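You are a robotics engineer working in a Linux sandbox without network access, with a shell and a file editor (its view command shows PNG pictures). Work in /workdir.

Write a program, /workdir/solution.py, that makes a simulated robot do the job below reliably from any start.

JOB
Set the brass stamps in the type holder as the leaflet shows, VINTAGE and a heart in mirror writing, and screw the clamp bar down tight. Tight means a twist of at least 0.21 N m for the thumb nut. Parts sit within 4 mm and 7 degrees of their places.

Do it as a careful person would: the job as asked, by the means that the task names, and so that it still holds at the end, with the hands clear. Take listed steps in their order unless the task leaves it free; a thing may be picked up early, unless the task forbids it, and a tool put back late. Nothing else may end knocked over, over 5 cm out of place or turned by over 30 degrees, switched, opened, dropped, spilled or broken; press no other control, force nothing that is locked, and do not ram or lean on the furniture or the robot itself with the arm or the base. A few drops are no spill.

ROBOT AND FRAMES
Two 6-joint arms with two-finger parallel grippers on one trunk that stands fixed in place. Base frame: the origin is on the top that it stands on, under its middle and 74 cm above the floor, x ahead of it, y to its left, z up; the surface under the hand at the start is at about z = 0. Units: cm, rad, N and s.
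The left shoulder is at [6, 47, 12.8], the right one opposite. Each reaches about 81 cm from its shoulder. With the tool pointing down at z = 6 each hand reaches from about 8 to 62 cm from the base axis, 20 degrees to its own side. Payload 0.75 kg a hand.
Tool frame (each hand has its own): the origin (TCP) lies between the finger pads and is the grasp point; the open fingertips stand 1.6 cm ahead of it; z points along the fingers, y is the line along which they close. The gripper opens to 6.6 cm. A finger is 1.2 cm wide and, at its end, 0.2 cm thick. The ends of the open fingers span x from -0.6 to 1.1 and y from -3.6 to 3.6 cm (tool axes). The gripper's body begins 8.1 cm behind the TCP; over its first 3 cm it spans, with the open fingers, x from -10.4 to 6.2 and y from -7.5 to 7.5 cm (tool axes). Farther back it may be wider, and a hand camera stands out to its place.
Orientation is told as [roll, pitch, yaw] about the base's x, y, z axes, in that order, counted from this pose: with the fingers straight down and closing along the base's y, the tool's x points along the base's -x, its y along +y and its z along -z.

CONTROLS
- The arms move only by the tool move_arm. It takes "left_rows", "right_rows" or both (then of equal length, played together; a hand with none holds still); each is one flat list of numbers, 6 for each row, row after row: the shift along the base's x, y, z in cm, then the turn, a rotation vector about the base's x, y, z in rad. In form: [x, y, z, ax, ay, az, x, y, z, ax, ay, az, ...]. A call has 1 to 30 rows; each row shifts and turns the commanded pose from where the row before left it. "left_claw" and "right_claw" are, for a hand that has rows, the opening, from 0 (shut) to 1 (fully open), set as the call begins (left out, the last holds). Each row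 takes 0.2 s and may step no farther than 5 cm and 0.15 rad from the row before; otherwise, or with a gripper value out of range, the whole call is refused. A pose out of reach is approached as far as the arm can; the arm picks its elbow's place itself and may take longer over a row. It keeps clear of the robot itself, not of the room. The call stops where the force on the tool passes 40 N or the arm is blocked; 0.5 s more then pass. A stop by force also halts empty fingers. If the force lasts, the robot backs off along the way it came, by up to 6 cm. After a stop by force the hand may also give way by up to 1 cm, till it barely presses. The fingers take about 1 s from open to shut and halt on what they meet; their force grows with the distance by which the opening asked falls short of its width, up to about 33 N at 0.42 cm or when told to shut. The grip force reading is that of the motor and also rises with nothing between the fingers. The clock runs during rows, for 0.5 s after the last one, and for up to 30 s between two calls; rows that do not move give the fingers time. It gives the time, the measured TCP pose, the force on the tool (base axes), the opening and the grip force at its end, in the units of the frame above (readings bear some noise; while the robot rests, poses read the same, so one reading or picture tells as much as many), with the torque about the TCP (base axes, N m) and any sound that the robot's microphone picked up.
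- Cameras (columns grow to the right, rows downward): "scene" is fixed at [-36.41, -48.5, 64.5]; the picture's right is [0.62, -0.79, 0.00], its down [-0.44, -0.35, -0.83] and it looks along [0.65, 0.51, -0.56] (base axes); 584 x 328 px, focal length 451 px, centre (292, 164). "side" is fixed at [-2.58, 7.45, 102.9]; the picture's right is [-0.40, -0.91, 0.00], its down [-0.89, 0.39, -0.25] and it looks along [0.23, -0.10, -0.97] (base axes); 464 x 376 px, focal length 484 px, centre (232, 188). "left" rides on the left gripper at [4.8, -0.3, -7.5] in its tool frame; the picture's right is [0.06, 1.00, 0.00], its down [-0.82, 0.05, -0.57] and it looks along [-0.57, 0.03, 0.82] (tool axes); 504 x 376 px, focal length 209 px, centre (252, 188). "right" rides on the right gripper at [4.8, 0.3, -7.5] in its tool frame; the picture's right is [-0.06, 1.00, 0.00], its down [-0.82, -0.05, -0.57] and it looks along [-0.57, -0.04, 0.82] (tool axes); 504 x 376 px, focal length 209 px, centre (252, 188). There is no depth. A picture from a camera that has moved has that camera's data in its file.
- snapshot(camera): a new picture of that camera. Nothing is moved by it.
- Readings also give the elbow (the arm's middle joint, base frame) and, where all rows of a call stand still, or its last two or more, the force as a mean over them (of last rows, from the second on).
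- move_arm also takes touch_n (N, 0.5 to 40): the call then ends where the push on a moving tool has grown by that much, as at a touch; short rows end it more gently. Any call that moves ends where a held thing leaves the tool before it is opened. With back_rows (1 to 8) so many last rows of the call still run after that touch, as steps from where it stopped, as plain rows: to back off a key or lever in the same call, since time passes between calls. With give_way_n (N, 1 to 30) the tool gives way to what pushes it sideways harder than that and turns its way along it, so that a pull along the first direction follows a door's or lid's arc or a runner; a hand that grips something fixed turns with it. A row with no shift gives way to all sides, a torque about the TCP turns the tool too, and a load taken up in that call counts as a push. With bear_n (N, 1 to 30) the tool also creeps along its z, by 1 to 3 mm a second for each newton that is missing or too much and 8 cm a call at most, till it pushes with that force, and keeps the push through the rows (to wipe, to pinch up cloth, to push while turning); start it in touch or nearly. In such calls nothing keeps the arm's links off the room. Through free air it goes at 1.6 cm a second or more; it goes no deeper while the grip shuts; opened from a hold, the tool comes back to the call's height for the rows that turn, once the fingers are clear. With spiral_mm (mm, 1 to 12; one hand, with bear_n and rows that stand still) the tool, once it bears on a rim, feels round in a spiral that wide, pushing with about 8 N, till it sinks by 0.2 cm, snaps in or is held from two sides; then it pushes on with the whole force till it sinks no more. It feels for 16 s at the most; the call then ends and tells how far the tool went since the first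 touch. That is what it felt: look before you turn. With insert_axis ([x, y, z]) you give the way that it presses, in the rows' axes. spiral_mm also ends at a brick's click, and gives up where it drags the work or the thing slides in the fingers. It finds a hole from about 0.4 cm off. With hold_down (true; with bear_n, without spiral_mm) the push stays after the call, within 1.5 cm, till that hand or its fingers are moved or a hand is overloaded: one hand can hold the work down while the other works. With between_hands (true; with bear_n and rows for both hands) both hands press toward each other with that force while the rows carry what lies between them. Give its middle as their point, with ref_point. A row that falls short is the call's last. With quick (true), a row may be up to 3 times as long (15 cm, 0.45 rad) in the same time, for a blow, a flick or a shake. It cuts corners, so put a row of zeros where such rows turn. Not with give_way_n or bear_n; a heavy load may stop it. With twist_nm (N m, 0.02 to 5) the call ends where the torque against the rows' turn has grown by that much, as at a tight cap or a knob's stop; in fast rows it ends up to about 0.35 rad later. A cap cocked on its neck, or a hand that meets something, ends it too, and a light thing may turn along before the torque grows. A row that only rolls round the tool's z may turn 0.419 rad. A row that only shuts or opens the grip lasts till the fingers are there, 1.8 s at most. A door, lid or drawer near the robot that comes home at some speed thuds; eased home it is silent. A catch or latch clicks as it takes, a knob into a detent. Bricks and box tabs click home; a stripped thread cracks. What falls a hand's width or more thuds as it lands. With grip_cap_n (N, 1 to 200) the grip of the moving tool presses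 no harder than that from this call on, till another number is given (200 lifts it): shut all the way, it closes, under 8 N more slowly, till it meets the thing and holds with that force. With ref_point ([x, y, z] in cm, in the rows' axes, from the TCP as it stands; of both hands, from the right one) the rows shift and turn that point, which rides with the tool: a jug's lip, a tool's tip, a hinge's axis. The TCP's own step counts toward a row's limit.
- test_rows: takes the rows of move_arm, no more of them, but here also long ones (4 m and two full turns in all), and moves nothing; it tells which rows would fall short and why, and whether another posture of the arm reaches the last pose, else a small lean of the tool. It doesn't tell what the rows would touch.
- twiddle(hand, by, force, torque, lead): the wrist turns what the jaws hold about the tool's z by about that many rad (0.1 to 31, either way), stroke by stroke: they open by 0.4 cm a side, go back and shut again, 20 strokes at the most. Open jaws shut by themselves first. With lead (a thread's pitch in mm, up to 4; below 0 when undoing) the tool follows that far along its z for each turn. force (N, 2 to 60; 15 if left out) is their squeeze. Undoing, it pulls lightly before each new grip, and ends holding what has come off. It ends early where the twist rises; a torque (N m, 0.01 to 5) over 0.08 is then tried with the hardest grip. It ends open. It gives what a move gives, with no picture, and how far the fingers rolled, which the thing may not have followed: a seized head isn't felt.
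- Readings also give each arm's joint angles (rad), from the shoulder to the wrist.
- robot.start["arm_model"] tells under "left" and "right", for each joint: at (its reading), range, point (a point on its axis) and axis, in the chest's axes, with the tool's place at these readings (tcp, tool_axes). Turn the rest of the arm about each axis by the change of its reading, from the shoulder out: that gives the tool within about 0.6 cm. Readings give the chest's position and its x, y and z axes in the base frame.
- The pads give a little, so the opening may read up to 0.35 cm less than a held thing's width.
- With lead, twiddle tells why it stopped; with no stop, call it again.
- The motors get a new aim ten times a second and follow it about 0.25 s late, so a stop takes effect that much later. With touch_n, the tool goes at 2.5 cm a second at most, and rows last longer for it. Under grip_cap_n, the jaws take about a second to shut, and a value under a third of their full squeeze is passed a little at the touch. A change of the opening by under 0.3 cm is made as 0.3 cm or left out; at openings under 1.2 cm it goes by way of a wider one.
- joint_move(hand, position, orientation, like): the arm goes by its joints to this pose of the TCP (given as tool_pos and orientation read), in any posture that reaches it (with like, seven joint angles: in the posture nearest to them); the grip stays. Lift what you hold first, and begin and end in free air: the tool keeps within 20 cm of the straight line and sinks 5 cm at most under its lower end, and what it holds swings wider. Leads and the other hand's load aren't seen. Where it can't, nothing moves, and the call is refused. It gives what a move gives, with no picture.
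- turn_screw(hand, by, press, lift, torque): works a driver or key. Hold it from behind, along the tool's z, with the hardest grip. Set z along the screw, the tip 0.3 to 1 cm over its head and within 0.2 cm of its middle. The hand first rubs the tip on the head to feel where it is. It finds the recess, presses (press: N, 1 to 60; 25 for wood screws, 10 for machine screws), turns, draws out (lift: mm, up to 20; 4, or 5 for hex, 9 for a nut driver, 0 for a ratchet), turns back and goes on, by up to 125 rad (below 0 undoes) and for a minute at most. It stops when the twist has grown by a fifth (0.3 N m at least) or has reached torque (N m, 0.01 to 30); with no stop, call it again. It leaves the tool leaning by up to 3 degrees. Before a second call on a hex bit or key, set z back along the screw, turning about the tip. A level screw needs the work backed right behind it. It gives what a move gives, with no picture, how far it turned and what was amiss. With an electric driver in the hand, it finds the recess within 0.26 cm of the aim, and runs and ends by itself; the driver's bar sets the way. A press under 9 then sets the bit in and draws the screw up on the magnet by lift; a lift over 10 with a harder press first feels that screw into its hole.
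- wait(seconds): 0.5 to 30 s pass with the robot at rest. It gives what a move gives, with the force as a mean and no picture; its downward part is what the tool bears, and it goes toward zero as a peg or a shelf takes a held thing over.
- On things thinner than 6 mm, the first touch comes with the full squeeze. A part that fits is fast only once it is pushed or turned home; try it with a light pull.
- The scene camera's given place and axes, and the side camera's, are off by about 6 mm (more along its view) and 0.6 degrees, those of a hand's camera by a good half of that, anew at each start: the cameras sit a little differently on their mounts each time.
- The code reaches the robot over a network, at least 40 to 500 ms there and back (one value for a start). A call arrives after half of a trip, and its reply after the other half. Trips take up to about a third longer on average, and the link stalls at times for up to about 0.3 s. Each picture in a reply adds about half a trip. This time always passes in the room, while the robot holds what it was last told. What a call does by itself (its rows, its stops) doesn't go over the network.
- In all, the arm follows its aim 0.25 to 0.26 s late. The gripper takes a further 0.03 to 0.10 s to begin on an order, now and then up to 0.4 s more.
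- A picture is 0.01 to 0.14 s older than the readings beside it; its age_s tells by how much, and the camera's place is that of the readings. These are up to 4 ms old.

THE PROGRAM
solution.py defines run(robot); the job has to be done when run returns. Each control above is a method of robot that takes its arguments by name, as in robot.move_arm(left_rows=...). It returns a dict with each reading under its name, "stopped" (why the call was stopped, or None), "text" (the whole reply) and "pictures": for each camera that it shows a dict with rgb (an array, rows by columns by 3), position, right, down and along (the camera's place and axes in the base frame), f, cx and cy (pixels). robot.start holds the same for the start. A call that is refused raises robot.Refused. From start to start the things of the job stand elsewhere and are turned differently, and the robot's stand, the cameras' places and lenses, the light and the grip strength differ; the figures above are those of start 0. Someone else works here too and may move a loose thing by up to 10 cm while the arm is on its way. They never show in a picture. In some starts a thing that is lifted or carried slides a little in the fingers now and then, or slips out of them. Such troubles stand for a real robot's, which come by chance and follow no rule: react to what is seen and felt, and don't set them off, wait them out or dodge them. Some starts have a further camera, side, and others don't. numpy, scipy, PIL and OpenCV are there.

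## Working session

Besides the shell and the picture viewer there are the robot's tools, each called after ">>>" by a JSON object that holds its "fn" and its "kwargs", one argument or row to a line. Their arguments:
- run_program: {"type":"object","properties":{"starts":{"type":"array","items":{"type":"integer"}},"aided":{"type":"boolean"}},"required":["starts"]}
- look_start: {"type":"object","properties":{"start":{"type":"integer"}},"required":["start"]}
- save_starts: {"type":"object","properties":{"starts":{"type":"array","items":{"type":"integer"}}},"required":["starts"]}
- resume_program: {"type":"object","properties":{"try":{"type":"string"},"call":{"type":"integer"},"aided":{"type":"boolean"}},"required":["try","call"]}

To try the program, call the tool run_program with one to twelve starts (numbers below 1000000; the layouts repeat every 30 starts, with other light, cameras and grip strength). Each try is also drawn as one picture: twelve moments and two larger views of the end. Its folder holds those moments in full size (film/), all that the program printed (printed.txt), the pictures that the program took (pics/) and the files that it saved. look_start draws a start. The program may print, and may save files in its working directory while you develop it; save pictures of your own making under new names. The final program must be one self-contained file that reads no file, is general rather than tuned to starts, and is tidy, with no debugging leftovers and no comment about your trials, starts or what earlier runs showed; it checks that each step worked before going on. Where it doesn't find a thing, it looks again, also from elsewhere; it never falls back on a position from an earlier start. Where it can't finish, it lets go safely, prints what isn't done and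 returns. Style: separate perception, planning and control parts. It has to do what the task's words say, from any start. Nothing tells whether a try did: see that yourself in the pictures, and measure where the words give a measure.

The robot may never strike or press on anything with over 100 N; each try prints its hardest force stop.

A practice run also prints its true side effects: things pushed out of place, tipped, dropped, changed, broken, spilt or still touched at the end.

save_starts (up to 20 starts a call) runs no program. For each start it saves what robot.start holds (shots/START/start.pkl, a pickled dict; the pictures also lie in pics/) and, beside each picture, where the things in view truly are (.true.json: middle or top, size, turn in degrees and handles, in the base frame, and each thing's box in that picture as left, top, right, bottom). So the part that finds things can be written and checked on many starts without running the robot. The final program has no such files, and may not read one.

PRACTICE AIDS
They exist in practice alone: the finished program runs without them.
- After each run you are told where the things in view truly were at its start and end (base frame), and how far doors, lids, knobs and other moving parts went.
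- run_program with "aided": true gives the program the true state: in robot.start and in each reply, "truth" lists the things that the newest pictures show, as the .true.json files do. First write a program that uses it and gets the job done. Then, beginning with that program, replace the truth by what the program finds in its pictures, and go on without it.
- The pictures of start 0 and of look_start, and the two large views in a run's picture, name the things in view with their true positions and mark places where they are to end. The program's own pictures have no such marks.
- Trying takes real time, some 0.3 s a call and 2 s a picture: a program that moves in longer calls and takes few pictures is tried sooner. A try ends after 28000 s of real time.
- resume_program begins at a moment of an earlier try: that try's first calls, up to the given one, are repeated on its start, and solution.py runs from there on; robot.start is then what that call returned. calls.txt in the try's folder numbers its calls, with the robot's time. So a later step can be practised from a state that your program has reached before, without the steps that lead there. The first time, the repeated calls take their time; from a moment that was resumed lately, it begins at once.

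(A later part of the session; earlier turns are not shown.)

```bash
cd /workdir && sed -n 1,330p src/d_parts.py
```

```text
# ----------------------------------------------------------------------------------------------
# Perception: the loose parts
# ----------------------------------------------------------------------------------------------

# A part's frame lies in its middle. A stamp's letter faces +z, its top toward +y; the bar's nose is at +x.
STAMP_WIDTHS = {'V': 2.0, 'I': 1.2, 'N': 1.8, 'T': 1.7, 'A': 2.2, 'G': 2.3, 'E': 1.6, 'heart': 2.5, 'L': 1.4, 'H': 2.6}
HALF = {name: np.array([width / 2, 1.1, 1.15]) for name, width in STAMP_WIDTHS.items()}
HALF.update(bar=np.array([3.55, 1.1, 0.5]), nut=np.array([1.5, 1.5, 0.6]))
LETTER_LEVEL, RELIEF, CHAMFER, BAR_HOLE = 1.05, 0.2, 0.15, -1.5
BRASS, BLUE, PALE = np.array([[0.25, 0, -0.475], [-0.325, 0, 0.25], [0, 1, -0.7]])
GLYPH_CELL, LETTER_CELL = 0.02, 0.08
# Half the width of each mirrored letter, and the middle lines of its strokes.
STROKES = {
    'V': (0.88, [[(-0.8, 1), (0, -0.68), (0.8, 1)]]),
    'I': (0.51, [[(-1, 0.68), (1, 0.68)], [(-1, -0.68), (1, -0.68)], [(0, -1), (0, 1)]]),
    'N': (0.84, [[(-0.67, 1), (-0.67, -1)], [(0.67, 1), (0.67, -1)], [(-0.75, -0.75), (0.75, 0.75)]]),
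    'T': (0.76, [[(-1, 0.68), (1, 0.68)], [(0, -1), (0, 0.68)]]),
    'A': (1.0, [[(-0.88, -1), (0, 0.68), (0.88, -1)], [(-0.5, -0.31), (0.5, -0.31)]]),
    'G': (1.07, [[(0.91 * math.cos(t), 0.68 * math.sin(t)) for t in np.linspace(2.35, -3.04, 24)],
                 [(-1, -0.07), (-0.12, -0.07)]]),
    'E': (0.69, [[(-1, 0.68), (1, 0.68)], [(-1, -0.68), (1, -0.68)], [(0.53, -1), (0.53, 1)], [(-0.4, 0), (0.5, 0)]]),
    'L': (0.62, [[(-1, -0.68), (1, -0.68)], [(0.45, -1), (0.45, 1)]]),
    'H': (1.25, [[(-1.08, 1), (-1.08, -1)], [(1.08, 1), (1.08, -1)], [(-1, 0), (1, 0)]])}


def centred_steps(half, cell):
    return np.arange(-round(half / cell), round(half / cell) + 1) * cell


def draw_glyph(name):
    """The raised shape on a stamp's face as an image, indexed by x and y."""
    places = grid_of(centred_steps(1.6, GLYPH_CELL), centred_steps(1.6, GLYPH_CELL), 0.0)
    image = np.zeros(places.shape[:2], np.uint8)

    def pixels(points):
        return ((np.array(points)[:, ::-1] + 1.6) / GLYPH_CELL).round().astype(np.int32)

    if name == 'heart':
        t = np.linspace(0, 2 * math.pi, 80)
        heights = 0.15 + 0.78 * np.cos(t) - 0.3 * np.cos(2 * t) - 0.12 * np.cos(3 * t) - 0.06 * np.cos(4 * t)
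        return cv2.fillPoly(image, [pixels(np.c_[0.97 * np.sin(t) ** 3, heights])], 1)
    half_width, strokes = STROKES[name]
    cv2.polylines(image, [pixels(stroke) for stroke in strokes], False, 1, 15)
    return image * (np.abs(places[..., :2]) < (half_width, 0.84)).all(2)


def glyph_lines(glyph, sharp):
    """The outline of a raised shape: half way up its wall, or only the sharp upper rim where the wall is hidden."""
    lines = []
    for contour in cv2.findContours(glyph, cv2.RETR_LIST, cv2.CHAIN_APPROX_NONE)[0]:
        corners = cv2.approxPolyDP(contour, 1.2, True)[:, 0, ::-1] * GLYPH_CELL - 1.6
        corners = np.c_[corners, np.full(len(corners), LETTER_LEVEL + sharp * RELIEF / 2)]
        for start, end in zip(corners, np.roll(corners, 1, axis=0)):
            if np.linalg.norm(end - start) > 0.12:
                inward = unit(np.cross(end - start, Z))
                lines.append(line(start, end, inward, PALE, 0.15, Z, sharp * (-inward - 0.1 * Z)))
    return lines


def solid_lines(sections, channel):
    """The outline of a convex solid, given by level sections (anticlockwise corners, height) from the bottom up."""
    corners = np.array([np.c_[section, np.full(len(section), height)] for section, height in sections])
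    following = np.roll(corners, -1, axis=1)
    walls = unit(np.cross((following - corners)[:-1], np.diff(corners, axis=0)))
    faces = np.concatenate([0 * walls[:1] - Z, walls, 0 * walls[:1] + Z])
    edges = [(corners, following, faces[:-1], faces[1:]), (corners[:-1], corners[1:], walls, np.roll(walls, 1, axis=1))]
    return [line(start, end, -one - other, channel, 0.25, *order) for arrays in edges
            for start, end, one, other in zip(*[array.reshape(-1, 3) for array in arrays]) for order in ((one, other), (other, one))]


def ring(radius, count=24):
    angles = np.arange(count) * 2 * math.pi / count
    return radius * np.c_[np.cos(angles), np.sin(angles)]


def hole_lines(centre, radius, channel):
    rim = np.c_[ring(radius, 16), np.zeros(16)]
    return [line(centre + start, centre + end, start + end, channel, 1) for start, end in zip(rim, np.roll(rim, 1, axis=0))]


def rectangle(half):
    return half[:2] * np.array([(1, 1), (-1, 1), (-1, -1), (1, -1)])


SOFT_GLYPHS = {name: cv2.GaussianBlur(draw_glyph(name).astype(np.float32), (0, 0), 4) for name in STAMP_WIDTHS}


def letter_template(name, sight=Z):
    """Places on a stamp's face, and how much of the raised shape and its walls is seen at each from a direction."""
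    places = grid_of(*[centred_steps(half - 0.02, LETTER_CELL) for half in HALF[name][:2]], LETTER_LEVEL)
    sweep = np.linspace(-0.4, 0.4, 3)[:, None, None, None] * RELIEF * sight[:2] / max(sight[2], 0.25)
    index = ((places[..., :2] + sweep + 1.6) / GLYPH_CELL).round().astype(int).clip(0, len(SOFT_GLYPHS[name]) - 1)
    return places, SOFT_GLYPHS[name][index[..., 0], index[..., 1]].max(0)


TEMPLATES = {name: letter_template(name)[1] for name in STAMP_WIDTHS}


def outline_lines(name):
    if name == 'bar':
        return (solid_lines([(rectangle(HALF[name]), z) for z in (-0.5, 0.5)], BLUE)
                + hole_lines(np.array([BAR_HOLE, 0, 0.5]), 0.47, BLUE))
    if name == 'nut':
        return solid_lines([(ring(1.485), z) for z in (-0.6, 0.6)], BRASS) + hole_lines(0.6 * Z, 0.43, LIGHT)
    body, foot = rectangle(HALF[name]), rectangle(HALF[name] - CHAMFER)
    return solid_lines([(foot, -1.15), (body, CHAMFER - 1.15), (body, 1.15 - RELIEF)], BRASS)


def face_lines(name):
    """What a stamp's face shows from close by: the letter's rim, and the border between the dark face and the sides."""
    corners = np.c_[rectangle(HALF[name]), np.full(4, 1.15 - RELIEF)]
    sides = unit(np.cross(np.roll(corners, -1, axis=0) - corners, Z))
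    return glyph_lines(draw_glyph(name), True) + [line(start, end, side - Z, LIGHT, 0.12, side, -Z)
                                                  for start, end, side in zip(corners, np.roll(corners, -1, axis=0), sides)]


LETTER_EDGES = {name: Edges(glyph_lines(draw_glyph(name), False)) for name in STAMP_WIDTHS}
OUTLINES = {name: Edges(outline_lines(name)) for name in HALF}
HELD_EDGES = {name: Edges(outline_lines(name) + (face_lines(name) if name in STAMP_WIDTHS else [])) for name in HALF}


def views_of(views, point, most=6):
    """The nearest pictures that show the point."""
    showing = [view for view in views if (point - view.camera[:3, 3]) @ view.camera[:3, 2] > 3
               and view.at(view.project(point + [[[0.6, 0, 0], [-0.6, 0, 0], [0, 0.6, 0], [0, -0.6, 0]]]))[1].sum() >= 3]
    return sorted(showing, key=lambda view: np.linalg.norm(point - view.camera[:3, 3]))[:most]


def fit_edges(edges, start, views, reaches, spread):
    """Move a thing from the pose `start` until its edges lie on those in the pictures.

    Edges are sought within each of the reaches (cm) in turn; spread tells how far each coordinate of the
    pose may be off. Returns the pose and the share of its edges that the pictures bear out.
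    """
    prior, twist, frame = np.diag(np.asarray(spread, float) ** -2), np.zeros(6), start
    for reach in reaches:
        matrix, vector, close, expected = prior.copy(), -prior @ twist, 0.0, 0
        for view in views:
            radius = max(2.0, reach * view.focal / np.linalg.norm(frame[:3, 3] - view.camera[:3, 3]))
            points, slope, offset, count = match_edges(view, edges, frame, radius)
            rows = twist_rows(points, slope, frame[:3, 3])
            weighted = rows.T * edge_weights(offset, radius)
            matrix, vector = matrix + weighted @ rows, vector + weighted @ offset
            close, expected = close + np.exp(-offset ** 2 / 2).sum(), expected + count
        twist = twist + np.linalg.solve(matrix, vector)
        frame = twisted(start, twist, start[:3, 3])
    return frame, close / max(expected, 12)


def sight_of(view, frame):
    """The direction from a stamp's face to the camera, in the stamp's axes."""
    return unit(apply(inverse(frame), view.camera[:3, 3]) - LETTER_LEVEL * Z)


def letter_match(name, frame, view):
    """For a stamp in about this pose: its letter's correlation with a picture, its contrast, and the share in sight."""
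    frame = fit_edges(LETTER_EDGES[name], frame, [view], (0.2, 0.1, 0.1), (0.1, 0.1, 0.1, 0.001, 0.001, 0.02))[0]
    places, template = letter_template(name, sight_of(view, frame))
    colours, free = view.at(view.project(apply(frame, places)))
    raised, sunk = colours[free & (template > 0.8), 1], colours[free & (template < 0.3), 1]
    if free.mean() <= 0.5 or not (len(raised) and len(sunk)):
        return 0.0, 0.0, 0.001
    light, dark = np.median(raised), np.percentile(sunk, 40)
    return np.corrcoef(colours[free] @ PALE, template[free])[0, 1], max(light - dark, 0) / (light + dark + 1), free.mean()


ON_FLAT = (1.0, 1.0, 0.01, 0.001, 0.001, 0.3)
ANY_POSE = (1.0, 1.0, 0.6, 0.3, 0.3, 0.3)


def fit_letter(name, start, views, spread=ON_FLAT):
    """Refine a stamp's pose by its letter. Also returns how well the nearest pictures match that letter."""
    frame = fit_edges(LETTER_EDGES[name], start, views, (0.3, 0.3, 0.2, 0.1, 0.1), spread)[0]
    matches = np.array([(*letter_match(name, frame, view), np.linalg.norm(view.camera[:3, 3] - frame[:3, 3])) for view in views[:4]])
    return frame, np.average(matches[:, 0], weights=(matches[:, 2] / matches[:, 3]) ** 6) if views else 0.0


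def spot_letters(views, centre, radius, level):
    """The best place of each letter among stamps that stand on the level: a list of (score, name, pose)."""
    steps = centred_steps(radius, LETTER_CELL)
    light = blend(views, grid_of(centre[0] + steps, centre[1] + steps, level + 1.15 + LETTER_LEVEL)) @ PALE
    light = np.nan_to_num(light, nan=20).astype(np.float32)
    middle, best = (len(steps) - 1) / 2, {name: (-1.0, name, None) for name in STAMP_WIDTHS}
    for degrees in range(0, 360, 10):
        turned = cv2.warpAffine(light, cv2.getRotationMatrix2D((middle, middle), -degrees, 1), light.shape,
                                borderMode=cv2.BORDER_REFLECT)
        for name, template in TEMPLATES.items():
            scores = cv2.matchTemplate(turned, template, cv2.TM_CCOEFF_NORMED)
            if scores.max() > best[name][0]:
                cell = np.unravel_index(scores.argmax(), scores.shape) + (np.array(template.shape) - 1) / 2
                frame = flat_pose(*centre[:2], level + 1.15, math.radians(degrees))
                best[name] = (scores.max(), name, frame @ pose((*(cell - middle) * LETTER_CELL, 0)))
    return list(best.values())


def tilt_of(frame):
    return math.acos(min(1.0, max(-1.0, frame[2, 2])))


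def height_of(name, frame):
    """Height of a part's middle above its lowest point."""
    up = np.abs(frame[2, :3])
    return 1.5 * math.hypot(*up[:2]) + 0.6 * up[2] if name == 'nut' else up @ HALF[name]


def righting(direction):
    """The least turn, as a rotation vector, that makes a direction point up."""
    normal = np.cross(direction, Z)
    return unit(normal) * math.atan2(np.linalg.norm(normal), direction[2])


def upper_axis(frame):
    """That one of a frame's six axis directions which points up the most, in the frame itself."""
    index = np.abs(frame[2, :3]).argmax()
    return np.eye(3)[index] * np.sign(frame[2, index])


def touching(name, frame, level):
    """The pose raised or lowered until the part's lowest point is on a level."""
    return shifted(frame, (level + height_of(name, frame) - frame[2, 3]) * Z)


def resting(name, frame, level):
    """The pose laid flat on a level."""
    return touching(name, pose(frame[:3, 3], rot(righting(frame[:3, :3] @ upper_axis(frame))) @ frame[:3, :3]), level)


def fit_outline(name, starts, views, levels):
    """The best fit of a part's outline from several rough poses, laid flat on a level unless it clearly leans."""
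    edges, loose = OUTLINES[name], ON_FLAT if name in STAMP_WIDTHS else ANY_POSE
    rough = sorted((fit_edges(edges, start, views[:4], (0.8, 0.8, 0.5, 0.3, 0.2, 0.1), loose) for start in starts),
                   key=lambda fit: -fit[1])
    free = max((fit_edges(edges, frame, views, (0.4, 0.3, 0.2, 0.1, 0.1), ANY_POSE) for frame, _ in rough[:3]),
               key=lambda fit: fit[1])
    flat = max((fit_edges(edges, resting(name, frame, level), views, (0.3, 0.2, 0.1, 0.1), ON_FLAT)
                for level in levels for frame in (rough[0][0], free[0])), key=lambda fit: fit[1])
    return free if free[1] > flat[1] + 0.08 else flat


def corners_of(name, margin=0.0):
    return np.array(list(itertools.product((1, -1), repeat=3))) * (HALF[name] + margin)


def rim_pieces():
    """The corners of short pieces of the board's wooden rim."""
    inner, outer = rectangle(MAT_HALF), rectangle(BOARD_HALF)
    return [np.array([(*(corners[k - 1] + (corners[k] - corners[k - 1]) * part / 10), z) for corners in (inner, outer)
                      for part in (piece, piece + 1) for z in (-MAT_LEVEL, 0.1)]) for k in range(4) for piece in range(10)]


def tinted(view, board, parts):
    """A copy of the view that tells how much each pixel has the colour of brass and of the bar.

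    Glare, and the colour of wood on the board's rim, leave that open. Known parts have neither colour.
    """
    view, blueness = copy.copy(view), (view.rgb[..., 2] + 4) / (view.rgb[..., 0] + 4)
    off_rim = np.ones_like(view.free)
    for corners in rim_pieces():
        view.blank(off_rim, apply(board, corners), 1)
    brass = np.minimum((0.8 - blueness) / 0.15, np.maximum(np.where(off_rim, 1, 0.35), (0.63 - blueness) / 0.1))
    view.rgb = np.clip(np.dstack([np.maximum(brass, 0.3 * view.glare), (blueness - 1.2) / 0.2]), 0, 1).astype(np.float32)
    for name, frame in parts.items():
        view.blank(view.rgb, apply(frame, corners_of(name, 0.1)), 1)
    return view


BOX_TURNS = [turn for axes in itertools.permutations(np.eye(3)) for signs in itertools.product((1, -1), repeat=3)
             for turn in [np.array(axes) * signs] if np.linalg.det(turn) > 0]


def letter_evidence(name, frame, views):
    """From 0 to 1, how surely the pictures show a stamp's letter on its face; about a half if none shows that face."""
    facing = sorted((view for view in views if sight_of(view, frame)[2] > 0.22), key=lambda view: -sight_of(view, frame)[2])
    if not facing:
        return 0.45 if frame[2, 2] < -0.7 else 0.5
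    return np.interp(max(np.prod(letter_match(name, frame, view)[:2]) for view in facing[:2]), (0.15, 0.4), (0, 1))


def turn_to_letter(name, box, views):
    """Of the poses that fill about the same box, that which its outline and its letter bear out best, and a score."""
    body, middle, fits = HALF[name] - RELIEF / 2 * Z, pose(-RELIEF / 2 * Z), []
    flat, level = tilt_of(box @ pose(rotation=rot(righting(upper_axis(box))).T)) < 0.02, box[2, 3] - height_of(name, box)
    for turn in BOX_TURNS:
        if np.abs(np.abs(turn) @ body - body).max() < 0.22:
            start = box @ middle @ pose(rotation=turn) @ inverse(middle)
            frame, support = fit_edges(OUTLINES[name], touching(name, start, level) if flat else start, views[:5],
                                       (0.3, 0.2, 0.1, 0.1), ON_FLAT if flat else ANY_POSE)
            fits.append((frame, support + 0.6 * (letter_evidence(name, frame, views) - 0.5)))
    return max(fits, key=lambda fit: fit[1])


def turn_to_hole(frame, views):
    """The bar's pose with the upper face on top and the hole at the end where the pictures show it."""
    def hole_contrast(candidate):
        face = np.sign(candidate[:3, 2] @ (views[0].camera[:3, 3] - candidate[:3, 3])) * 0.5 * Z
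        inner, outer = (blend(views, apply(candidate, np.c_[ring(radius), np.zeros(24)] + face + BAR_HOLE * X)[None])[0]
                        for radius in (0.25, 0.8))
        return np.nan_to_num(np.abs(inner - outer)).sum()

    if frame[2, 2] < 0:
        frame = frame @ pose(rotation=rot(math.pi * X))
    return max(frame, frame @ pose(rotation=rot(math.pi * Z)), key=hole_contrast)


def is_upright(frame):
    return tilt_of(frame) < 0.9


# The leaflet's frame lies in the middle of its foot, z up along the sheet and x into it.
LEAFLET_HALF_WIDTH, LEAFLET_HEIGHT, LEAFLET_LEAN = 21.0, 29.5, 0.45
LEAFLET_EDGES = Edges([line((0, y, 1), (0, y, LEAFLET_HEIGHT), Y, 0 * X, 1, -X) for y in (-LEAFLET_HALF_WIDTH, LEAFLET_HALF_WIDTH)]
                      + [line((0, -LEAFLET_HALF_WIDTH, LEAFLET_HEIGHT), (0, LEAFLET_HALF_WIDTH, LEAFLET_HEIGHT), Z, 0 * X, 1, -X)])


def find_leaflet(board, views):
    """The leaflet stands behind the board. Returns its pose and how well the pictures bear it out."""
    ahead = [view for view in views if view.camera[0, 2] > 0.3]
    starts = [board @ flat_pose(along, BOARD_HALF[1] + back, -MAT_LEVEL, math.pi / 2) @ pose(rotation=rot(LEAFLET_LEAN * Y))
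              for back in (2, 6) for along in range(-12, 13, 3)]
    return max((fit_edges(LEAFLET_EDGES, start, ahead, (2, 2, 1.5, 1, 0.5, 0.3, 0.1), (2, 2, 0.01, 0.001, 0.001, 0.05))
                for start in starts), key=lambda fit: fit[1])


def inside(frame, points, low, high):
    """Which points lie over the rectangle from low to high in the frame."""
    local = apply(inverse(frame), points)[..., :2]
    return np.all((local > low[:2]) & (local < high[:2]), axis=-1)


class Load:
```

```bash
cd /workdir && sed -n 331,560p src/d_parts.py
```

```text
    """A part between the fingers: its pose in the tool frame, followed in the hand camera's pictures."""
    SLIDING = (0.5, 0.02, 0.5, 0.02, 0.15, 0.02)

    def __init__(self, name, frame, grasp):
        # The closing fingers centre the part and turn it square to their pads.
        turn = rot(np.cross(frame[:3, :3] @ grasp.tool[:3, 1], Y))
        self.name, self.grasp, self.frame = name, grasp, pose(frame[:3, 3] * (1, 0, 1), turn @ frame[:3, :3])
        self.in_sight = True

    def corners(self, margin=0.0):
        return apply(self.frame, corners_of(self.name, margin))

    def follow(self, view):
        """Take over how the part sits in a picture: wholly where it has slid, else by half. False if it is not seen."""
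        def fit(start):
            return fit_edges(edges, start, [view], (0.3, 0.3, 0.2, 0.1, 0.1), self.SLIDING)

        edges = (HELD_EDGES if sight_of(view, self.frame)[2] > 0.45 else OUTLINES)[self.name]
        seen, support = fit(self.frame)
        if support < 0.72:
            starts = [twisted(self.frame, np.array([x, 0, z, 0, pitch, 0]), FINGERTIP)
                      for x in (-0.4, 0, 0.4) for z in (0, 0.4) for pitch in (-0.2, 0, 0.2)]
            seen, support = max([(seen, support + 0.08)] + [fit(start) for start in starts], key=lambda entry: entry[1])
        slide = difference(self.frame, seen) * (1, 0, 1, 0, 1, 0)
        # A part slides out of the fingers, never into them.
        if support > 0.5 and slide[2] > -0.3:
            slid = np.linalg.norm(slide[:3]) > 0.2 or abs(slide[4]) > 0.06
            self.frame = twisted(self.frame, slide if slid else slide / 2, self.frame[:3, 3])
        return support > 0.3


FLOOR = 1.38


class Scene:
    """What the pictures have shown of the work: poses in the base frame."""

    def __init__(self):
        self.registration = Registration()
        self.gains, self.parts, self.unknown, self.leaflet, self.held = {}, {}, [], None, None

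    @property
    def sought(self):
        return [name for name in HALF if name not in self.parts and name != self.held]

    @property
    def board(self):
        return self.registration.frame('board')

    @property
    def holder(self):
        return self.registration.frame('holder')

    def on_holder(self, points):
        return inside(self.holder, points, *HOLDER_BOXES[0])

    def ground(self, points):
        """Height of the table, the board or the holder's plate under the points."""
        return np.where(self.on_holder(points), MAT_LEVEL + FLOOR, MAT_LEVEL * inside(self.board, points, -BOARD_HALF, BOARD_HALF))

    def levels_near(self, point, radius=2.5):
        return np.unique(self.ground(point + np.c_[ring(radius, 8), np.zeros(8)]))

    def bears(self, name, frame):
        """Whether the ground is right under a part that is level, and nowhere higher."""
        bottom = frame[2, 3] - height_of(name, frame)
        return (np.abs(self.levels_near(frame[:3, 3], 0.3) - bottom).min() < 0.2
                and self.ground(apply(frame, corners_of(name, -0.3))).max() < bottom + 0.2)

    def carry_along(self, holder_before):
        """What lies on the holder has moved with it."""
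        for name, frame in self.parts.items():
            if inside(holder_before, frame[:3, 3], *HOLDER_BOXES[0]):
                self.parts[name] = self.holder @ inverse(holder_before) @ frame

    def balance_colours(self, views, board):
        """Scale the colours of each camera so that the mat is the same grey in all its pictures."""
        mat = apply(board, grid_of(*[centred_steps(half - 2, 0.5) for half in MAT_HALF], 0.0).reshape(1, -1, 3))
        for hand in SIDE:
            own = [view for view in views if view.hand == hand]
            self.gains[hand] = (70 / np.nanmedian(blend(own, mat)[0], axis=0)).astype(np.float32)
            for view in own:
                view.rgb *= self.gains[hand]

    def register(self, views):
        """Find the board, the holder and the leaflet in pictures from all over the table."""
        def support(holder):
            self.registration.restarted(views, board, holder)
            return min(support_of(name, views) for name in ('board', 'holder'))

        board, before = find_board(*top_view(views, MAT_LEVEL + 0.5)), self.holder
        if not self.gains:
            self.balance_colours(views, flat_pose(*board[:2], MAT_LEVEL, board[2]))
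        holders = [find_holder(*top_view(views, MAT_LEVEL + PLATE_TOP), channel) for channel in (2, 1)]
        holders += [] if self.leaflet is None else [(*before[:2, 3], yaw_of(before))]
        registration = self.registration.restarted(views, board, max(holders, key=support))
        leaflet, leaflet_support = find_leaflet(registration.frame('board'), views)
        if min(leaflet_support, support_of('board', views), support_of('holder', views)) < 0.35:
            return False
        self.registration, self.leaflet = registration, leaflet
        self.carry_along(before)
        return True

    def masked(self, view, level):
        """A copy of the view in which the known parts with their middles above a level are masked."""
        view = copy.copy(view)
        view.free = view.free.copy()
        for name, frame in self.parts.items():
            if frame[2, 3] > level:
                view.blank(view.free, apply(frame, corners_of(name)), 1)
        return view

    def track(self, view):
        """Refine the poses of the arm and the holder with one picture. False if the holder is not in its place."""
        registration, before, bare = self.registration, self.holder, self.masked(view, 0.0)
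        saved = registration.x.copy(), registration.covariance.copy()
        registration.loosen(view.hand, 0.08)
        registration.absorb([bare], (8, 5, 3, 2, 2))
        view.support = bare.support
        if bare.support['holder'][1] > 25 and support_of('holder', [bare]) < 0.35:
            registration.x, registration.covariance = saved
            return False
        view.tool, view.camera = bare.tool, bare.camera
        self.carry_along(before)
        return True

    def confirm(self, name, views, strict=False):
        """Check that a part is about where it was, and refine its pose.

        Unless strict, a part in the hand's shadow passes with a poorer match if it has not moved.
        """
        before = self.parts[name]
        views = views_of(views, before[:3, 3])
        if name in STAMP_WIDTHS and is_upright(before):
            frame, score = fit_letter(name, before, views)
            good, poor = 0.84, 0.6
        else:
            views = [self.masked(view, before[2, 3] + 0.3) for view in views]
            frame, score = fit_edges(OUTLINES[name], before, views, (0.6, 0.4, 0.3, 0.2, 0.1, 0.1), ON_FLAT)
            good, poor = 0.4, 0.2
        found = score > (good if strict or np.linalg.norm((frame - before)[:3, 3]) > 0.3 else poor)
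        if found:
            self.parts[name] = frame
        return found

    def blobs(self, views, near=None):
        """Patches in the colours of the parts that no known part accounts for: a list of (blue, places)."""
        places = grid_of(np.arange(6, 56, 0.25), np.arange(-50, 50, 0.25), 0.0)
        places[..., 2] = self.ground(places) + 0.7
        free = ~inside(self.holder, places, (-17.5, -1.9), (PLATE_ENDS[0] - 1, 1.9))
        free &= ~inside(self.leaflet, places, (-1, -LEAFLET_HALF_WIDTH), (99, LEAFLET_HALF_WIDTH))
        if near is not None:
            free &= np.linalg.norm(places - near, axis=2) < 7
        votes, found = np.nan_to_num(blend((tinted(view, self.board, self.parts) for view in views), places, 2)), []
        for blue in (0, 1):
            mask = cv2.morphologyEx(np.uint8((votes[..., blue] > 0.52) & free), cv2.MORPH_OPEN, np.ones((4, 4)))
            count, labels = cv2.connectedComponents(mask)
            found += [(blue, places[labels == k]) for k in range(1, count) if np.sum(labels == k) > 20]
        return found

    def find_letters(self, places, views, least):
        """Take in the upright stamps in a patch whose letters match at least so well."""
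        centre, candidates = places.mean(0), []
        radius = np.linalg.norm(places - centre, axis=1).max() + 1.2
        for level in self.levels_near(centre):
            spotted = sorted(spot_letters(views_of(views, centre), centre, radius, level), key=lambda entry: -entry[0])
            candidates += [(name, *fit_letter(name, frame, views_of(views, frame[:3, 3])))
                           for score, name, frame in spotted[:4] if score > 0.65 and name != self.held]
        taken = False
        for name, frame, score in sorted(candidates, key=lambda entry: -entry[2]):
            nearest = min([np.linalg.norm((frame - other)[:2, 3]) - HALF[known].min() for known, other in self.parts.items()] + [9])
            if score > (0.95 if name in self.parts else least) and self.bears(name, frame) and nearest > 0.7 * HALF[name].min():
                self.parts[name], taken = frame, True
        return taken

    def fit_patch(self, name, places, views):
        """The pose of a part that fits a patch best, and a score for it."""
        centre = places.mean(0)
        views, levels = views_of(views, centre, 8), self.levels_near(centre)
        if not views:
            return None, 0.0
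        if name == 'bar':
            along = np.linalg.svd(places[:, :2] - centre[:2], full_matrices=False)[2][0]
            turns = [rot(math.atan2(along[1], along[0]) * Z) @ rot(roll * X) for roll in (0, -0.5, 0.5, math.pi / 2)]
        elif name == 'nut':
            turns = [np.eye(3)] + [rot(yaw * Z) @ rot(tilt * X) for tilt in (0.5, 1.5) for yaw in np.arange(6) * math.pi / 3]
        else:
            turns = [rot(yaw * Z) @ rot(axis * math.pi / 2) for axis in (0 * X, X, Y, 2 * X) for yaw in np.arange(6) * math.pi / 6]
        starts = [touching(name, pose(centre, turn), level) for turn in turns for level in levels]
        if name == 'bar':
            starts = [start @ pose(shift * X) for start in starts for shift in (-1, 0, 1)]
        frame, score = fit_outline(name, starts, views, levels)
        if name == 'bar':
            return turn_to_hole(frame, views), score
        if name == 'nut':
            return frame if frame[2, 2] > 0 else frame @ pose(rotation=rot(math.pi * X)), score
        return turn_to_letter(name, frame, views)

    def identify(self, views, near=None, close=False):
        """Find the parts that are not yet known. From afar, only what is beyond doubt is taken in.

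        What is left over is kept in `unknown`, to be looked at more closely or kept clear of.
        """
        if close:
            self.find_letters(near + np.c_[ring(2.0), np.zeros(24)], views, 0.9)
        while any([self.find_letters(places, views, 0.86 if close else 0.94)
                   for blue, places in self.blobs(views, near) if not blue]):
            pass
        fits = [(name, *self.fit_patch(name, places, views)) for blue, places in self.blobs(views, near)
                for name in self.sought if (name == 'bar') == blue and (close or name == 'nut')]
        for name, frame, score in sorted(fits, key=lambda entry: -entry[2]):
            clear = score > 0.35 if close else score > 0.7 and tilt_of(frame) < 0.02
            if clear and name not in self.parts and all(
                    np.linalg.norm((frame - other)[:3, 3]) > 1.0 for other in self.parts.values()):
                self.parts[name] = frame
        spots = [places.mean(0) for _, places in sorted(self.blobs(views, near), key=lambda blob: -len(blob[1]))]
        if near is not None:
            covered = [near] + spots + [frame[:3, 3] for frame in self.parts.values()]
            spots += [spot for spot in self.unknown if np.linalg.norm((covered - spot)[:, :2], axis=1).min() > 2]
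        self.unknown = spots if self.sought else []

    def recheck(self, views, near=None):
        """Forget the parts, of all or of those near a point, that the pictures no longer show in their places."""
        for name, frame in list(self.parts.items()):
            if (near is None or np.linalg.norm(frame[:3, 3] - near) < 4) and not self.confirm(name, views, strict=True):
                del self.parts[name]
```

```bash
cd /workdir && cat src/e_plan.py src/f_hand.py
```

```text
# ----------------------------------------------------------------------------------------------
# Planning: reach, clearance and paths
# ----------------------------------------------------------------------------------------------

JOINT_LOW = np.array([-2.9, -1.7, 0.56, -2.9, 0.25, -2.85])
JOINT_HIGH = np.array([2.9, 1.15, 2.95, 2.9, 2.08, 2.85])
TRAVEL_HEIGHT = 9.5


def box_surface(low, high, spacing):
    steps = [np.linspace(a, b, math.ceil((b - a) / spacing) + 1) for a, b in zip(low, high)]
    points = np.array(list(itertools.product(*steps)))
    return points[np.any((points == low) | (points == high), axis=1)]


def finger_points():
    depths = (0, 0.4, 0.8, 1.2, 1.7, 2.3, 3.0, 3.8, 4.6, 5.6, 6.6)
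    return np.array([(x, y, 1.55 - depth) for depth in depths for y in (0.08 * depth, min(0.22 + 0.43 * depth, 2.6))
                     for x in np.linspace(-0.27 - 0.37 * depth, 0.83 + 0.21 * depth, 4)])


FINGER_POINTS = finger_points()
# Spheres (x, y, z, radius) that cover the gripper's body, its camera and the wrist.
HAND_SPHERES = np.vstack([np.c_[points, np.full(len(points), 0.6)] for points in (
    box_surface((-10.0, -2.6, -13.5), (5.8, 2.6, -8.5), 1.8), box_surface((-3.1, -7.1, -11.5), (3.1, 7.1, -6.6), 1.8))]
    + [(4.8, 0, -8.3, 1.3), (0, 0, -16, 4.5), (0, 0, -20, 4.5)])


def box_distances(points, boxes):
    """Signed distance of each point to the nearest of the boxes (pose, half sizes)."""
    frames, halves = np.array([box[0] for box in boxes]), np.array([box[1] for box in boxes])

    def distances(places):
        local = frames[:, :3, :3].transpose(0, 2, 1) @ (places.T - frames[:, :3, 3:])
        beyond = np.abs(local) - halves[..., None]
        return np.sqrt((np.maximum(beyond, 0) ** 2).sum(1)) + np.minimum(beyond.max(1), 0)

    middle = points.mean(0, keepdims=True)
    rough = distances(middle)[:, 0]
    near = rough <= rough.min() + 2 * np.linalg.norm(points - middle, axis=1).max()
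    frames, halves = frames[near], halves[near]
    return distances(points).min(0)


def clearance(tool, opening, boxes, load=None):
    """Least distance from the hand, and the points it carries, to the boxes."""
    fingers = np.vstack(both_fingers(FINGER_POINTS, opening) + ([] if load is None else [load]))
    body = box_distances(apply(tool, HAND_SPHERES[:, :3]), boxes) - HAND_SPHERES[:, 3]
    return min(box_distances(apply(tool, fingers), boxes).min(), body.min() - 0.4)


def reachable(hand, tool):
    q = joint_angles(hand, tool)
    return bool(np.all((q > JOINT_LOW) & (q < JOINT_HIGH)))


def backed_off(tool, distance):
    return shifted(tool, -distance * tool[:3, 2])


def hovering(tool):
    """The pose above a grasp from which the hand looks at it and travels."""
    hover = backed_off(tool, 4.0)
    return shifted(hover, max(1.0, TRAVEL_HEIGHT - hover[2, 3]) * Z)


def route(hand, start, goal, opening, boxes, load=None):
    """A path of joint angles between two raised poses, by way of the room near the robot if need be."""
    def drawn_back(q):
        tool = forward(hand, q)
        return joint_angles(hand, tool_pose((min(tool[0, 3], 26), tool[1, 3], max(tool[2, 3], 13)),
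                                            yaw=yaw_of(tool @ np.diag([-1, 1, -1, 1]))))

    best = (-np.inf, None)
    for stops in ([], [drawn_back(start)], [drawn_back(goal)], [drawn_back(start), drawn_back(goal)]):
        corners = [start] + stops + [goal]
        path = [q for a, b in zip(corners, corners[1:]) for q in joint_path(hand, a, b)]
        room = [clearance(forward(hand, q), opening, boxes, load) for q in [start] + path]
        if min(room) > min(0.8, room[0] - 0.1, room[-1] - 0.1):
            return path
        best = max(best, (min(room), path), key=lambda entry: entry[0])
    return best[1]


def obstacles(scene, without=None):
    """Boxes (pose, half sizes) round all that the hand must keep clear of."""
    def box(frame, low, high):
        return frame @ pose(np.add(low, high) / 2), np.subtract(high, low) / 2

    boxes = [box(np.eye(4), (-50, -99, -9), (99, 99, 0)), box(scene.board, (*-BOARD_HALF, -9), (*BOARD_HALF, 0)),
             box(scene.holder, (STUD - 0.4, -0.4, 0), (STUD + 0.4, 0.4, STUD_TOP)),
             box(scene.leaflet, (-0.9, -LEAFLET_HALF_WIDTH - 0.6, -9), (14, LEAFLET_HALF_WIDTH + 0.6, LEAFLET_HEIGHT + 1))]
    boxes += [box(scene.holder, *corners) for corners in HOLDER_BOXES]
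    for yaw in np.arange(4) * math.pi / 4:
        boxes += [box(flat_pose(0, 0, 0, yaw), (-5.2, -2.2, 0), (5.2, 2.2, 16))]
        boxes += [box(flat_pose(*shoulder(hand)[:2], 0, yaw), (-10, -4, 0), (10, 4, 18)) for hand in SIDE]
    return (boxes + [(frame, HALF[name]) for name, frame in scene.parts.items() if name != without]
            + [(pose(spot), np.array([1.3, 1.3, 1.6])) for spot in scene.unknown])


def strain(hand, tool):
    """Grows where the arm is stretched or the hand leans."""
    return 4 * max(0.0, 1.05 - joint_angles(hand, tool)[2]) + 2 * (1 + tool[2, 2])


def look_poses(point, boxes, count, hand, first_yaw):
    """A hand, if it can be the given one, and poses from which it sees a point closely from different sides."""
    options = []
    for side in SIDE:
        poses = []
        for yaw, pitch in itertools.product(first_yaw + np.arange(-4, 4) * math.pi / 4, (0, -0.3, 0.25, -0.55)):
            turn = tool_pose((0, 0, 0), 0, pitch, yaw)[:3, :3]
            tool = pose(point - turn @ (-3.6, 0, 5.6), turn)
            tool[2, 3] = max(tool[2, 3], 7.0)
            if reachable(side, tool) and reachable(side, hovering(tool)) and clearance(tool, FULL_OPENING, boxes) > 0.8:
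                poses += [] if poses and poses[-1][0] == yaw else [(yaw, tool)]
        chosen = [poses[int(k * len(poses) / min(count, len(poses)))][1] for k in range(min(count, len(poses)))]
        options.append((len(poses) + 0.5 * (side == hand), side, sorted(chosen, key=lambda tool: joint_angles(side, tool)[5])))
    return max(options, key=lambda option: option[0])[1:]


# ----------------------------------------------------------------------------------------------
# Planning: grasps, and the way of each part to its seat
# ----------------------------------------------------------------------------------------------

LINE = ('V', 'I', 'N', 'T', 'A', 'G', 'E', 'heart')
ORDER = LINE + ('bar', 'nut')
STUD, STUD_TOP, THREAD_PITCH = -5.5, 2.98, 0.125
SEATS = {name: pose((STOP_FACE - sum(STAMP_WIDTHS[other] for other in LINE[:k]) - HALF[name][0], 0, FLOOR + 1.15))
         for k, name in enumerate(LINE)}
SEATS.update(bar=pose((STUD - BAR_HOLE, 0, FLOOR + 0.5)), nut=pose((STUD, 0, FLOOR + 1.6)))

# A grasp is the tool's pose in the part's frame, and the width that it spans.
Grasp = collections.namedtuple('Grasp', 'tool width')
# The hand takes the part at `frame`, to its seat or, if there is a target, to that pose on the table.
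Move = collections.namedtuple('Move', 'cost hand frame grasp opening target')


def grasp_of(name, tip, closing, approach):
    """The grasp with the middle of the fingertips at tip."""
    turn = np.array([np.cross(closing, approach), closing, approach]).T
    width = 3.0 if name == 'nut' and abs(closing[2]) < 0.5 else 2 * np.abs(closing) @ HALF[name]
    return Grasp(pose(tip - turn @ FINGERTIP, turn), width)


def twins(name, frame):
    """The poses of a part that look just like this one."""
    count = {'nut': 24, 'I': 2, 'N': 2}.get(name, 1)
    return [frame @ flat_pose(0, 0, 0, 2 * math.pi * k / count) for k in range(count)]


def setting_grasps(name):
    """Grasps with which a part goes into the holder: above the rails, and clear of the stamp before."""
    if name == 'nut':
        return [grasp_of(name, (-FINGERTIP[0], 0, z), Y, -Z) for z in (-0.33, -0.2)]
    tips = [(x, 0, z) for x in (-0.5, -2.0, 0.6) for z in (-0.28, -0.1)] if name == 'bar' else [(min(0, HALF[name][0] - 0.95), 0, 0.1)]
    return [grasp_of(name, tip, closing, -Z) for tip in tips for closing in (Y, -Y)]


def carrying_grasps(name, frame):
    """Grasps across a part as it lies, with the hand leaning more or less."""
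    closings = [rot(yaw * Z) @ Y for yaw in np.arange(12) * math.pi / 6] if name == 'nut' else [Y, -Y]
    closings += [X, -X] if name in STAMP_WIDTHS else [Z, -Z]
    grasps = []
    for closing in closings:
        if abs(frame[2, :3] @ closing) < 0.7:
            down = unit(closing * (frame[2, :3] @ closing) - frame[2, :3])
            approaches = [rot(closing * lean) @ down for lean in np.radians(np.arange(-50, 51, 10))]
            grasps += [grasp_of(name, depth * approach, closing, approach) for approach in approaches for depth in (0.3, -0.1)]
    return grasps


def is_seated(scene, name):
    """Whether a part is known to be in its place in the holder; the nut may be at any height on the stud."""
    if name not in scene.parts:
        return False
    misses = [difference(SEATS[name], inverse(scene.holder) @ twin) for twin in twins(name, scene.parts[name])]
    limits = (0.35, 0.35, 0.9, 0.15, 0.15, 0.15) if name == 'nut' else (0.35, 0.3, 0.3, 0.1, 0.1, 0.11)
    return any(np.all(np.abs(miss) < limits) for miss in misses)


def next_part(scene):
    """The part to be moved next, and whether only to get it out of the way. None once all are seated."""
    open_parts = list(itertools.dropwhile(lambda name: is_seated(scene, name), ORDER))
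    if not open_parts:
        return None, False
    in_the_way = [name for name, frame in scene.parts.items() if (name in open_parts[1:] or name not in ORDER)
                  and inside(scene.holder, frame[:3, 3], (STUD - 3, -3), (STOP_FACE + 1, 3))]
    if in_the_way:
        return max(in_the_way, key=lambda name: scene.parts[name][2, 3]), True
    return open_parts[0], False


def nut_tool(hand, holder, grasp_tool, height, roll):
    """The tool pose that holds the nut on the stud's axis at a height, with the wrist at this roll."""
    def turned(angle):
        return holder @ flat_pose(STUD, 0, height, angle) @ grasp_tool
    return turned(joint_angles(hand, turned(0))[5] - roll)


def screwing_range(hand, tool, boxes):
    """The longest stretch of the wrist's roll over which the hand is free, with the tool in this place."""
    q, stretches = joint_angles(hand, tool), []
    for free, rolls in itertools.groupby(np.linspace(-2.75, 2.75, 23), lambda roll: reachable(hand, forward(hand, [*q[:5], roll]))
                                         and clearance(backed_off(forward(hand, [*q[:5], roll]), 0.6), 4.0, boxes) > 0.3):
        stretches += [list(rolls)] if free else []
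    return max(((rolls[0], rolls[-1]) for rolls in stretches), key=np.ptp, default=(0, 0))


class Planner:
    """Finds the next move of one part: to its seat, or else to a place from where it takes the fewest moves."""

    def __init__(self, scene, name, least_room=0.1):
        self.scene, self.name, self.least_room = scene, name, least_room
        self.boxes = obstacles(scene, name)
        self.spots, self.ways = self.free_spots(), {}
        self.seat_costs = [{hand: self.seat_cost(hand, grasp) for hand in SIDE} for grasp in setting_grasps(name)]

    def free_spots(self):
        """Roomy places on the mat or the table, with a cost for each; some that both hands reach are among them."""
        places = grid_of(np.arange(13, 42, 1.0), np.arange(-40, 41, 1.0), 0.0).reshape(-1, 3)
        places[:, 2] = self.scene.ground(places)
        to_edge = np.abs((np.abs(apply(inverse(self.scene.board), places)[:, :2]) - BOARD_HALF).max(1))
        room = np.minimum(box_distances(places + 1.1 * Z, self.boxes[2:]), to_edge + 1.5) - HALF[self.name].max()
        costs = np.where(room > 1.5, 0.5 * np.maximum(5 - room, 0) + 0.3 * (places[:, 2] == 0) + 0.02 * np.abs(places[:, 0] - 25), np.inf)
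        spots = []
        for limit in (7, 7, 7, 7, 14, 14, 40, 40, 40, 40):
            near = np.where(np.abs(places[:, 1]) <= limit, costs + 0.02 * np.abs(places[:, 1]), np.inf)
            if near.min() < np.inf:
                spots.append((near.min(), places[near.argmin()]))
                costs[np.linalg.norm(places - spots[-1][1], axis=1) < (4 if limit < 40 else 12)] = np.inf
        return spots

    def access(self, hand, tool, width):
        """Cost and finger opening for taking or leaving a part at this tool pose; the cost is inf where it can't be."""
        if tool[2, 2] < -0.55 and reachable(hand, tool) and reachable(hand, hovering(tool)):
            best = (np.inf, None)
            for gap, cost in ((0.9, 0.0), (0.45, 0.3)):
                room = np.inf
                for at, opening in ((tool, gap), (tool, 0), (backed_off(tool, 1.3), gap), (backed_off(tool, 3), gap), (hovering(tool), gap)):
                    if room > self.least_room:
                        room = min(room, clearance(at, width + 2 * opening, self.boxes))
                if room > self.least_room:
                    best = min(best, (cost + 3 * max(0.0, 0.4 - room) + strain(hand, tool), width + 2 * gap))
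            return best
        return np.inf, None

    def seat_cost(self, hand, grasp):
        tool = self.scene.holder @ SEATS[self.name] @ grasp.tool
        if self.name == 'nut':
            stroke = np.ptp(screwing_range(hand, tool, self.boxes))
            return 0.3 * (5.5 - stroke) + 2 * strain(hand, tool) if stroke > 1.5 else np.inf
        free = reachable(hand, tool) and reachable(hand, hovering(tool)) and clearance(backed_off(tool, 1.2), 3.4, self.boxes) > 0.2
        return 2 * strain(hand, tool) if free else np.inf

    def direct(self, frame, enough=-1.0):
        """The best move from this pose straight to the seat, or the first that is good enough."""
        best = Move(np.inf, None, None, None, None, None)
        for rank, (grasp, seat_costs) in enumerate(zip(setting_grasps(self.name), self.seat_costs)):
            for twin, hand in itertools.product(twins(self.name, frame), SIDE):
                if seat_costs[hand] < best.cost and best.cost > enough:
                    cost, opening = self.access(hand, twin @ grasp.tool, grasp.width)
                    cost += seat_costs[hand] + 0.04 * rank + 0.03 * abs(joint_angles(hand, twin @ grasp.tool)[5])
                    best = min(best, Move(cost, hand, twin, grasp, opening, None), key=lambda move: move.cost)
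        return best if best.hand else None

    def targets(self, frame, stood_up):
        """Poses in which to leave the part: (cost, pose at release, pose once it has settled, key)."""
        upper = upper_axis(frame)
        uppers = [Z] if stood_up else [X, -X, Y, -Y] if upper[2] < 0 else [upper]
        for upper, (number, (cost, spot)), step in itertools.product(uppers, enumerate(self.spots), range(12)):
            turn, yaw = righting(frame[:3, :3] @ upper), rot(step * math.pi / 6 * Z)
            settled = touching(self.name, pose(spot, yaw @ rot(turn) @ frame[:3, :3]), spot[2])
            # A part that is let go a little short of level falls into place by itself.
            for short in (0, 0.2) if self.name in STAMP_WIDTHS else (0, 0.25, 0.95):
                if short == 0 or short < np.linalg.norm(turn) - 0.1:
                    released = pose(spot, yaw @ rot(turn - short * unit(turn)) @ frame[:3, :3])
                    yield cost + 2 * short, touching(self.name, released, spot[2]), settled

    def way(self, frame, moves):
        """The first of at most so many moves from a pose to the seat."""
        key = (moves, *frame.round(1).ravel())
        if key not in self.ways:
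            self.ways[key] = self.direct(frame, 1.5) if moves == 1 else self.relay(frame, self.picks(frame), moves)
        return self.ways[key]

    def picks(self, frame):
        found = [(*self.access(hand, frame @ grasp.tool, grasp.width), hand, grasp, depth)
                 for hand in SIDE for depth, grasp in zip(itertools.cycle((0, 0.3)), carrying_grasps(self.name, frame))]
        return [Move(cost + shallow, hand, frame, grasp, opening, None) for cost, opening, hand, grasp, shallow in found if cost < np.inf]

    def relay(self, frame, picks, moves):
        """The best of the picks with a target from which one move fewer leads to the seat (none needs to, if moves is 1)."""
        targets = [target for stood_up in ((True,) if moves == 2 else (True, False)) for target in self.targets(frame, stood_up)]
        options = [(pick.cost + cost + 2 * (1 + released[2, :3] @ pick.grasp.tool[:3, 2]), pick, released, settled)
                   for pick in picks for cost, released, settled in targets if released[2, :3] @ pick.grasp.tool[:3, 2] < -0.55]
        best, left = Move(np.inf, None, None, None, None, None), 12
        for least, pick, released, settled in sorted(options, key=lambda option: option[0]):
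            if least > best.cost or not left:
                break
            tool = released @ pick.grasp.tool
            cost = self.access(pick.hand, tool, pick.grasp.width)[0]
            onward = cost < np.inf and (pick if moves == 1 else self.way(settled, moves - 1))
            if onward:
                turning = abs(joint_angles(pick.hand, tool)[5] - joint_angles(pick.hand, frame @ pick.grasp.tool)[5])
                cost += least - 2 * (1 + tool[2, 2]) + 0.05 * turning + 0.5 * onward.cost
                best, left = min(best, pick._replace(cost=cost, target=released), key=lambda move: move.cost), left - 1
        return best if best.hand else None

    def next_move(self, aside=False):
        frame = self.scene.parts[self.name]
        if aside:
            return self.relay(frame, self.picks(frame), 1)
        move, picks = self.direct(frame), None
        for moves in (2, 3, 4):
            if move is None or move.cost > 3.5 and moves == 2:
                picks = self.picks(frame) if picks is None else picks
                other = self.relay(frame, picks, moves)
                move = other if move is None or other and other.cost + 1.5 < move.cost else move
        return move


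# ----------------------------------------------------------------------------------------------
# Control: an arm guided by its camera
# ----------------------------------------------------------------------------------------------

class Hand:
    """An arm with its camera and its load, moved to true poses in the scene."""

    def __init__(self, robot, side, scene):
        self.robot, self.side, self.scene = robot, side, scene
        self.arm, self.load, self.shut = Arm(robot, side), None, False
        self.home = tool_pose((26, 46 * SIDE[side], 20))

    @property
    def offsets(self):
        return self.scene.registration.offsets(self.side)

    @property
    def q(self):
        return self.arm.q + self.offsets

    @property
    def tool(self):
        return forward(self.side, self.q)

    def follow(self, path, **options):
        stopped = self.arm.follow([q - self.offsets for q in path], **options)
        if stopped:
            raise Trouble(f'the {self.side} arm was stopped: {stopped}')

    def move(self, tool, **options):
        """Go straight to a pose."""
        self.follow(joint_path(self.side, self.q, joint_angles(self.side, tool)), **options)

    def travel(self, tool, opening=None):
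        """Go to a raised pose, round whatever is in the way."""
        if self.scene.leaflet is None:
            return self.move(tool, opening=opening)
        self.follow(route(self.side, self.q, joint_angles(self.side, tool), max(opening or 0, self.arm.width),
                          obstacles(self.scene), self.load and self.load.corners()), opening=opening)

    def settle(self, tool, tolerance):
        """Go to a pose nearby, and correct until the tool is there; the height may be less exact."""
        for _ in range(6):
            miss = difference(self.tool, tool)
            if np.linalg.norm(miss[:3] * (1, 1, 0.5)) < tolerance and np.linalg.norm(miss[3:]) < 0.02:
                break
            self.move(tool)

    def grip(self, opening):
        self.arm.grip(opening)
        self.shut = opening == 0

    def take_up(self, load):
        self.load, self.scene.held = load, load and load.name

    def release(self, gap):
        """Open the fingers by this much and back off."""
        self.grip(self.arm.width + gap)
        self.take_up(None)
        tool = self.tool
        self.follow([joint_angles(self.side, backed_off(tool, 2.5))]
                    + joint_path(self.side, joint_angles(self.side, backed_off(tool, 2.5)), joint_angles(self.side, hovering(tool))))

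    def lift(self):
        """Go straight up to the height for travel."""
        self.move(shifted(self.tool, max(1.0, TRAVEL_HEIGHT - self.tool[2, 3]) * Z), free=False)

    def withdraw(self):
        """Get clear of the work after a setback, keeping only a load that is still held."""
        if self.load:
            self.grip(0)
            if abs(self.arm.width - self.load.grasp.width) > 0.6:
                self.take_up(None)
        if self.tool[2, 3] > TRAVEL_HEIGHT - 1:
            return
        if self.load:
            self.lift()
        else:
            self.release(1.2 if self.shut else 0.0)

    def picture(self):
        return View(self.robot.snapshot(camera=self.side)['pictures'][self.side], self.side, self.arm.q, self.arm.width)

    def look(self):
        """A picture of the room, placed by the arm's readings. It also tells how the load sits."""
        view, registration = self.picture(), self.scene.registration
        view.mask_fingers(registration.mounts[self.side])
        view.rgb *= self.scene.gains.get(self.side, 1)
        if self.load:
            self.load.in_sight = self.load.follow(view)
            view.blank(view.free, self.load.corners(0.15), 2)
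        registration.place(view)
        return view
```

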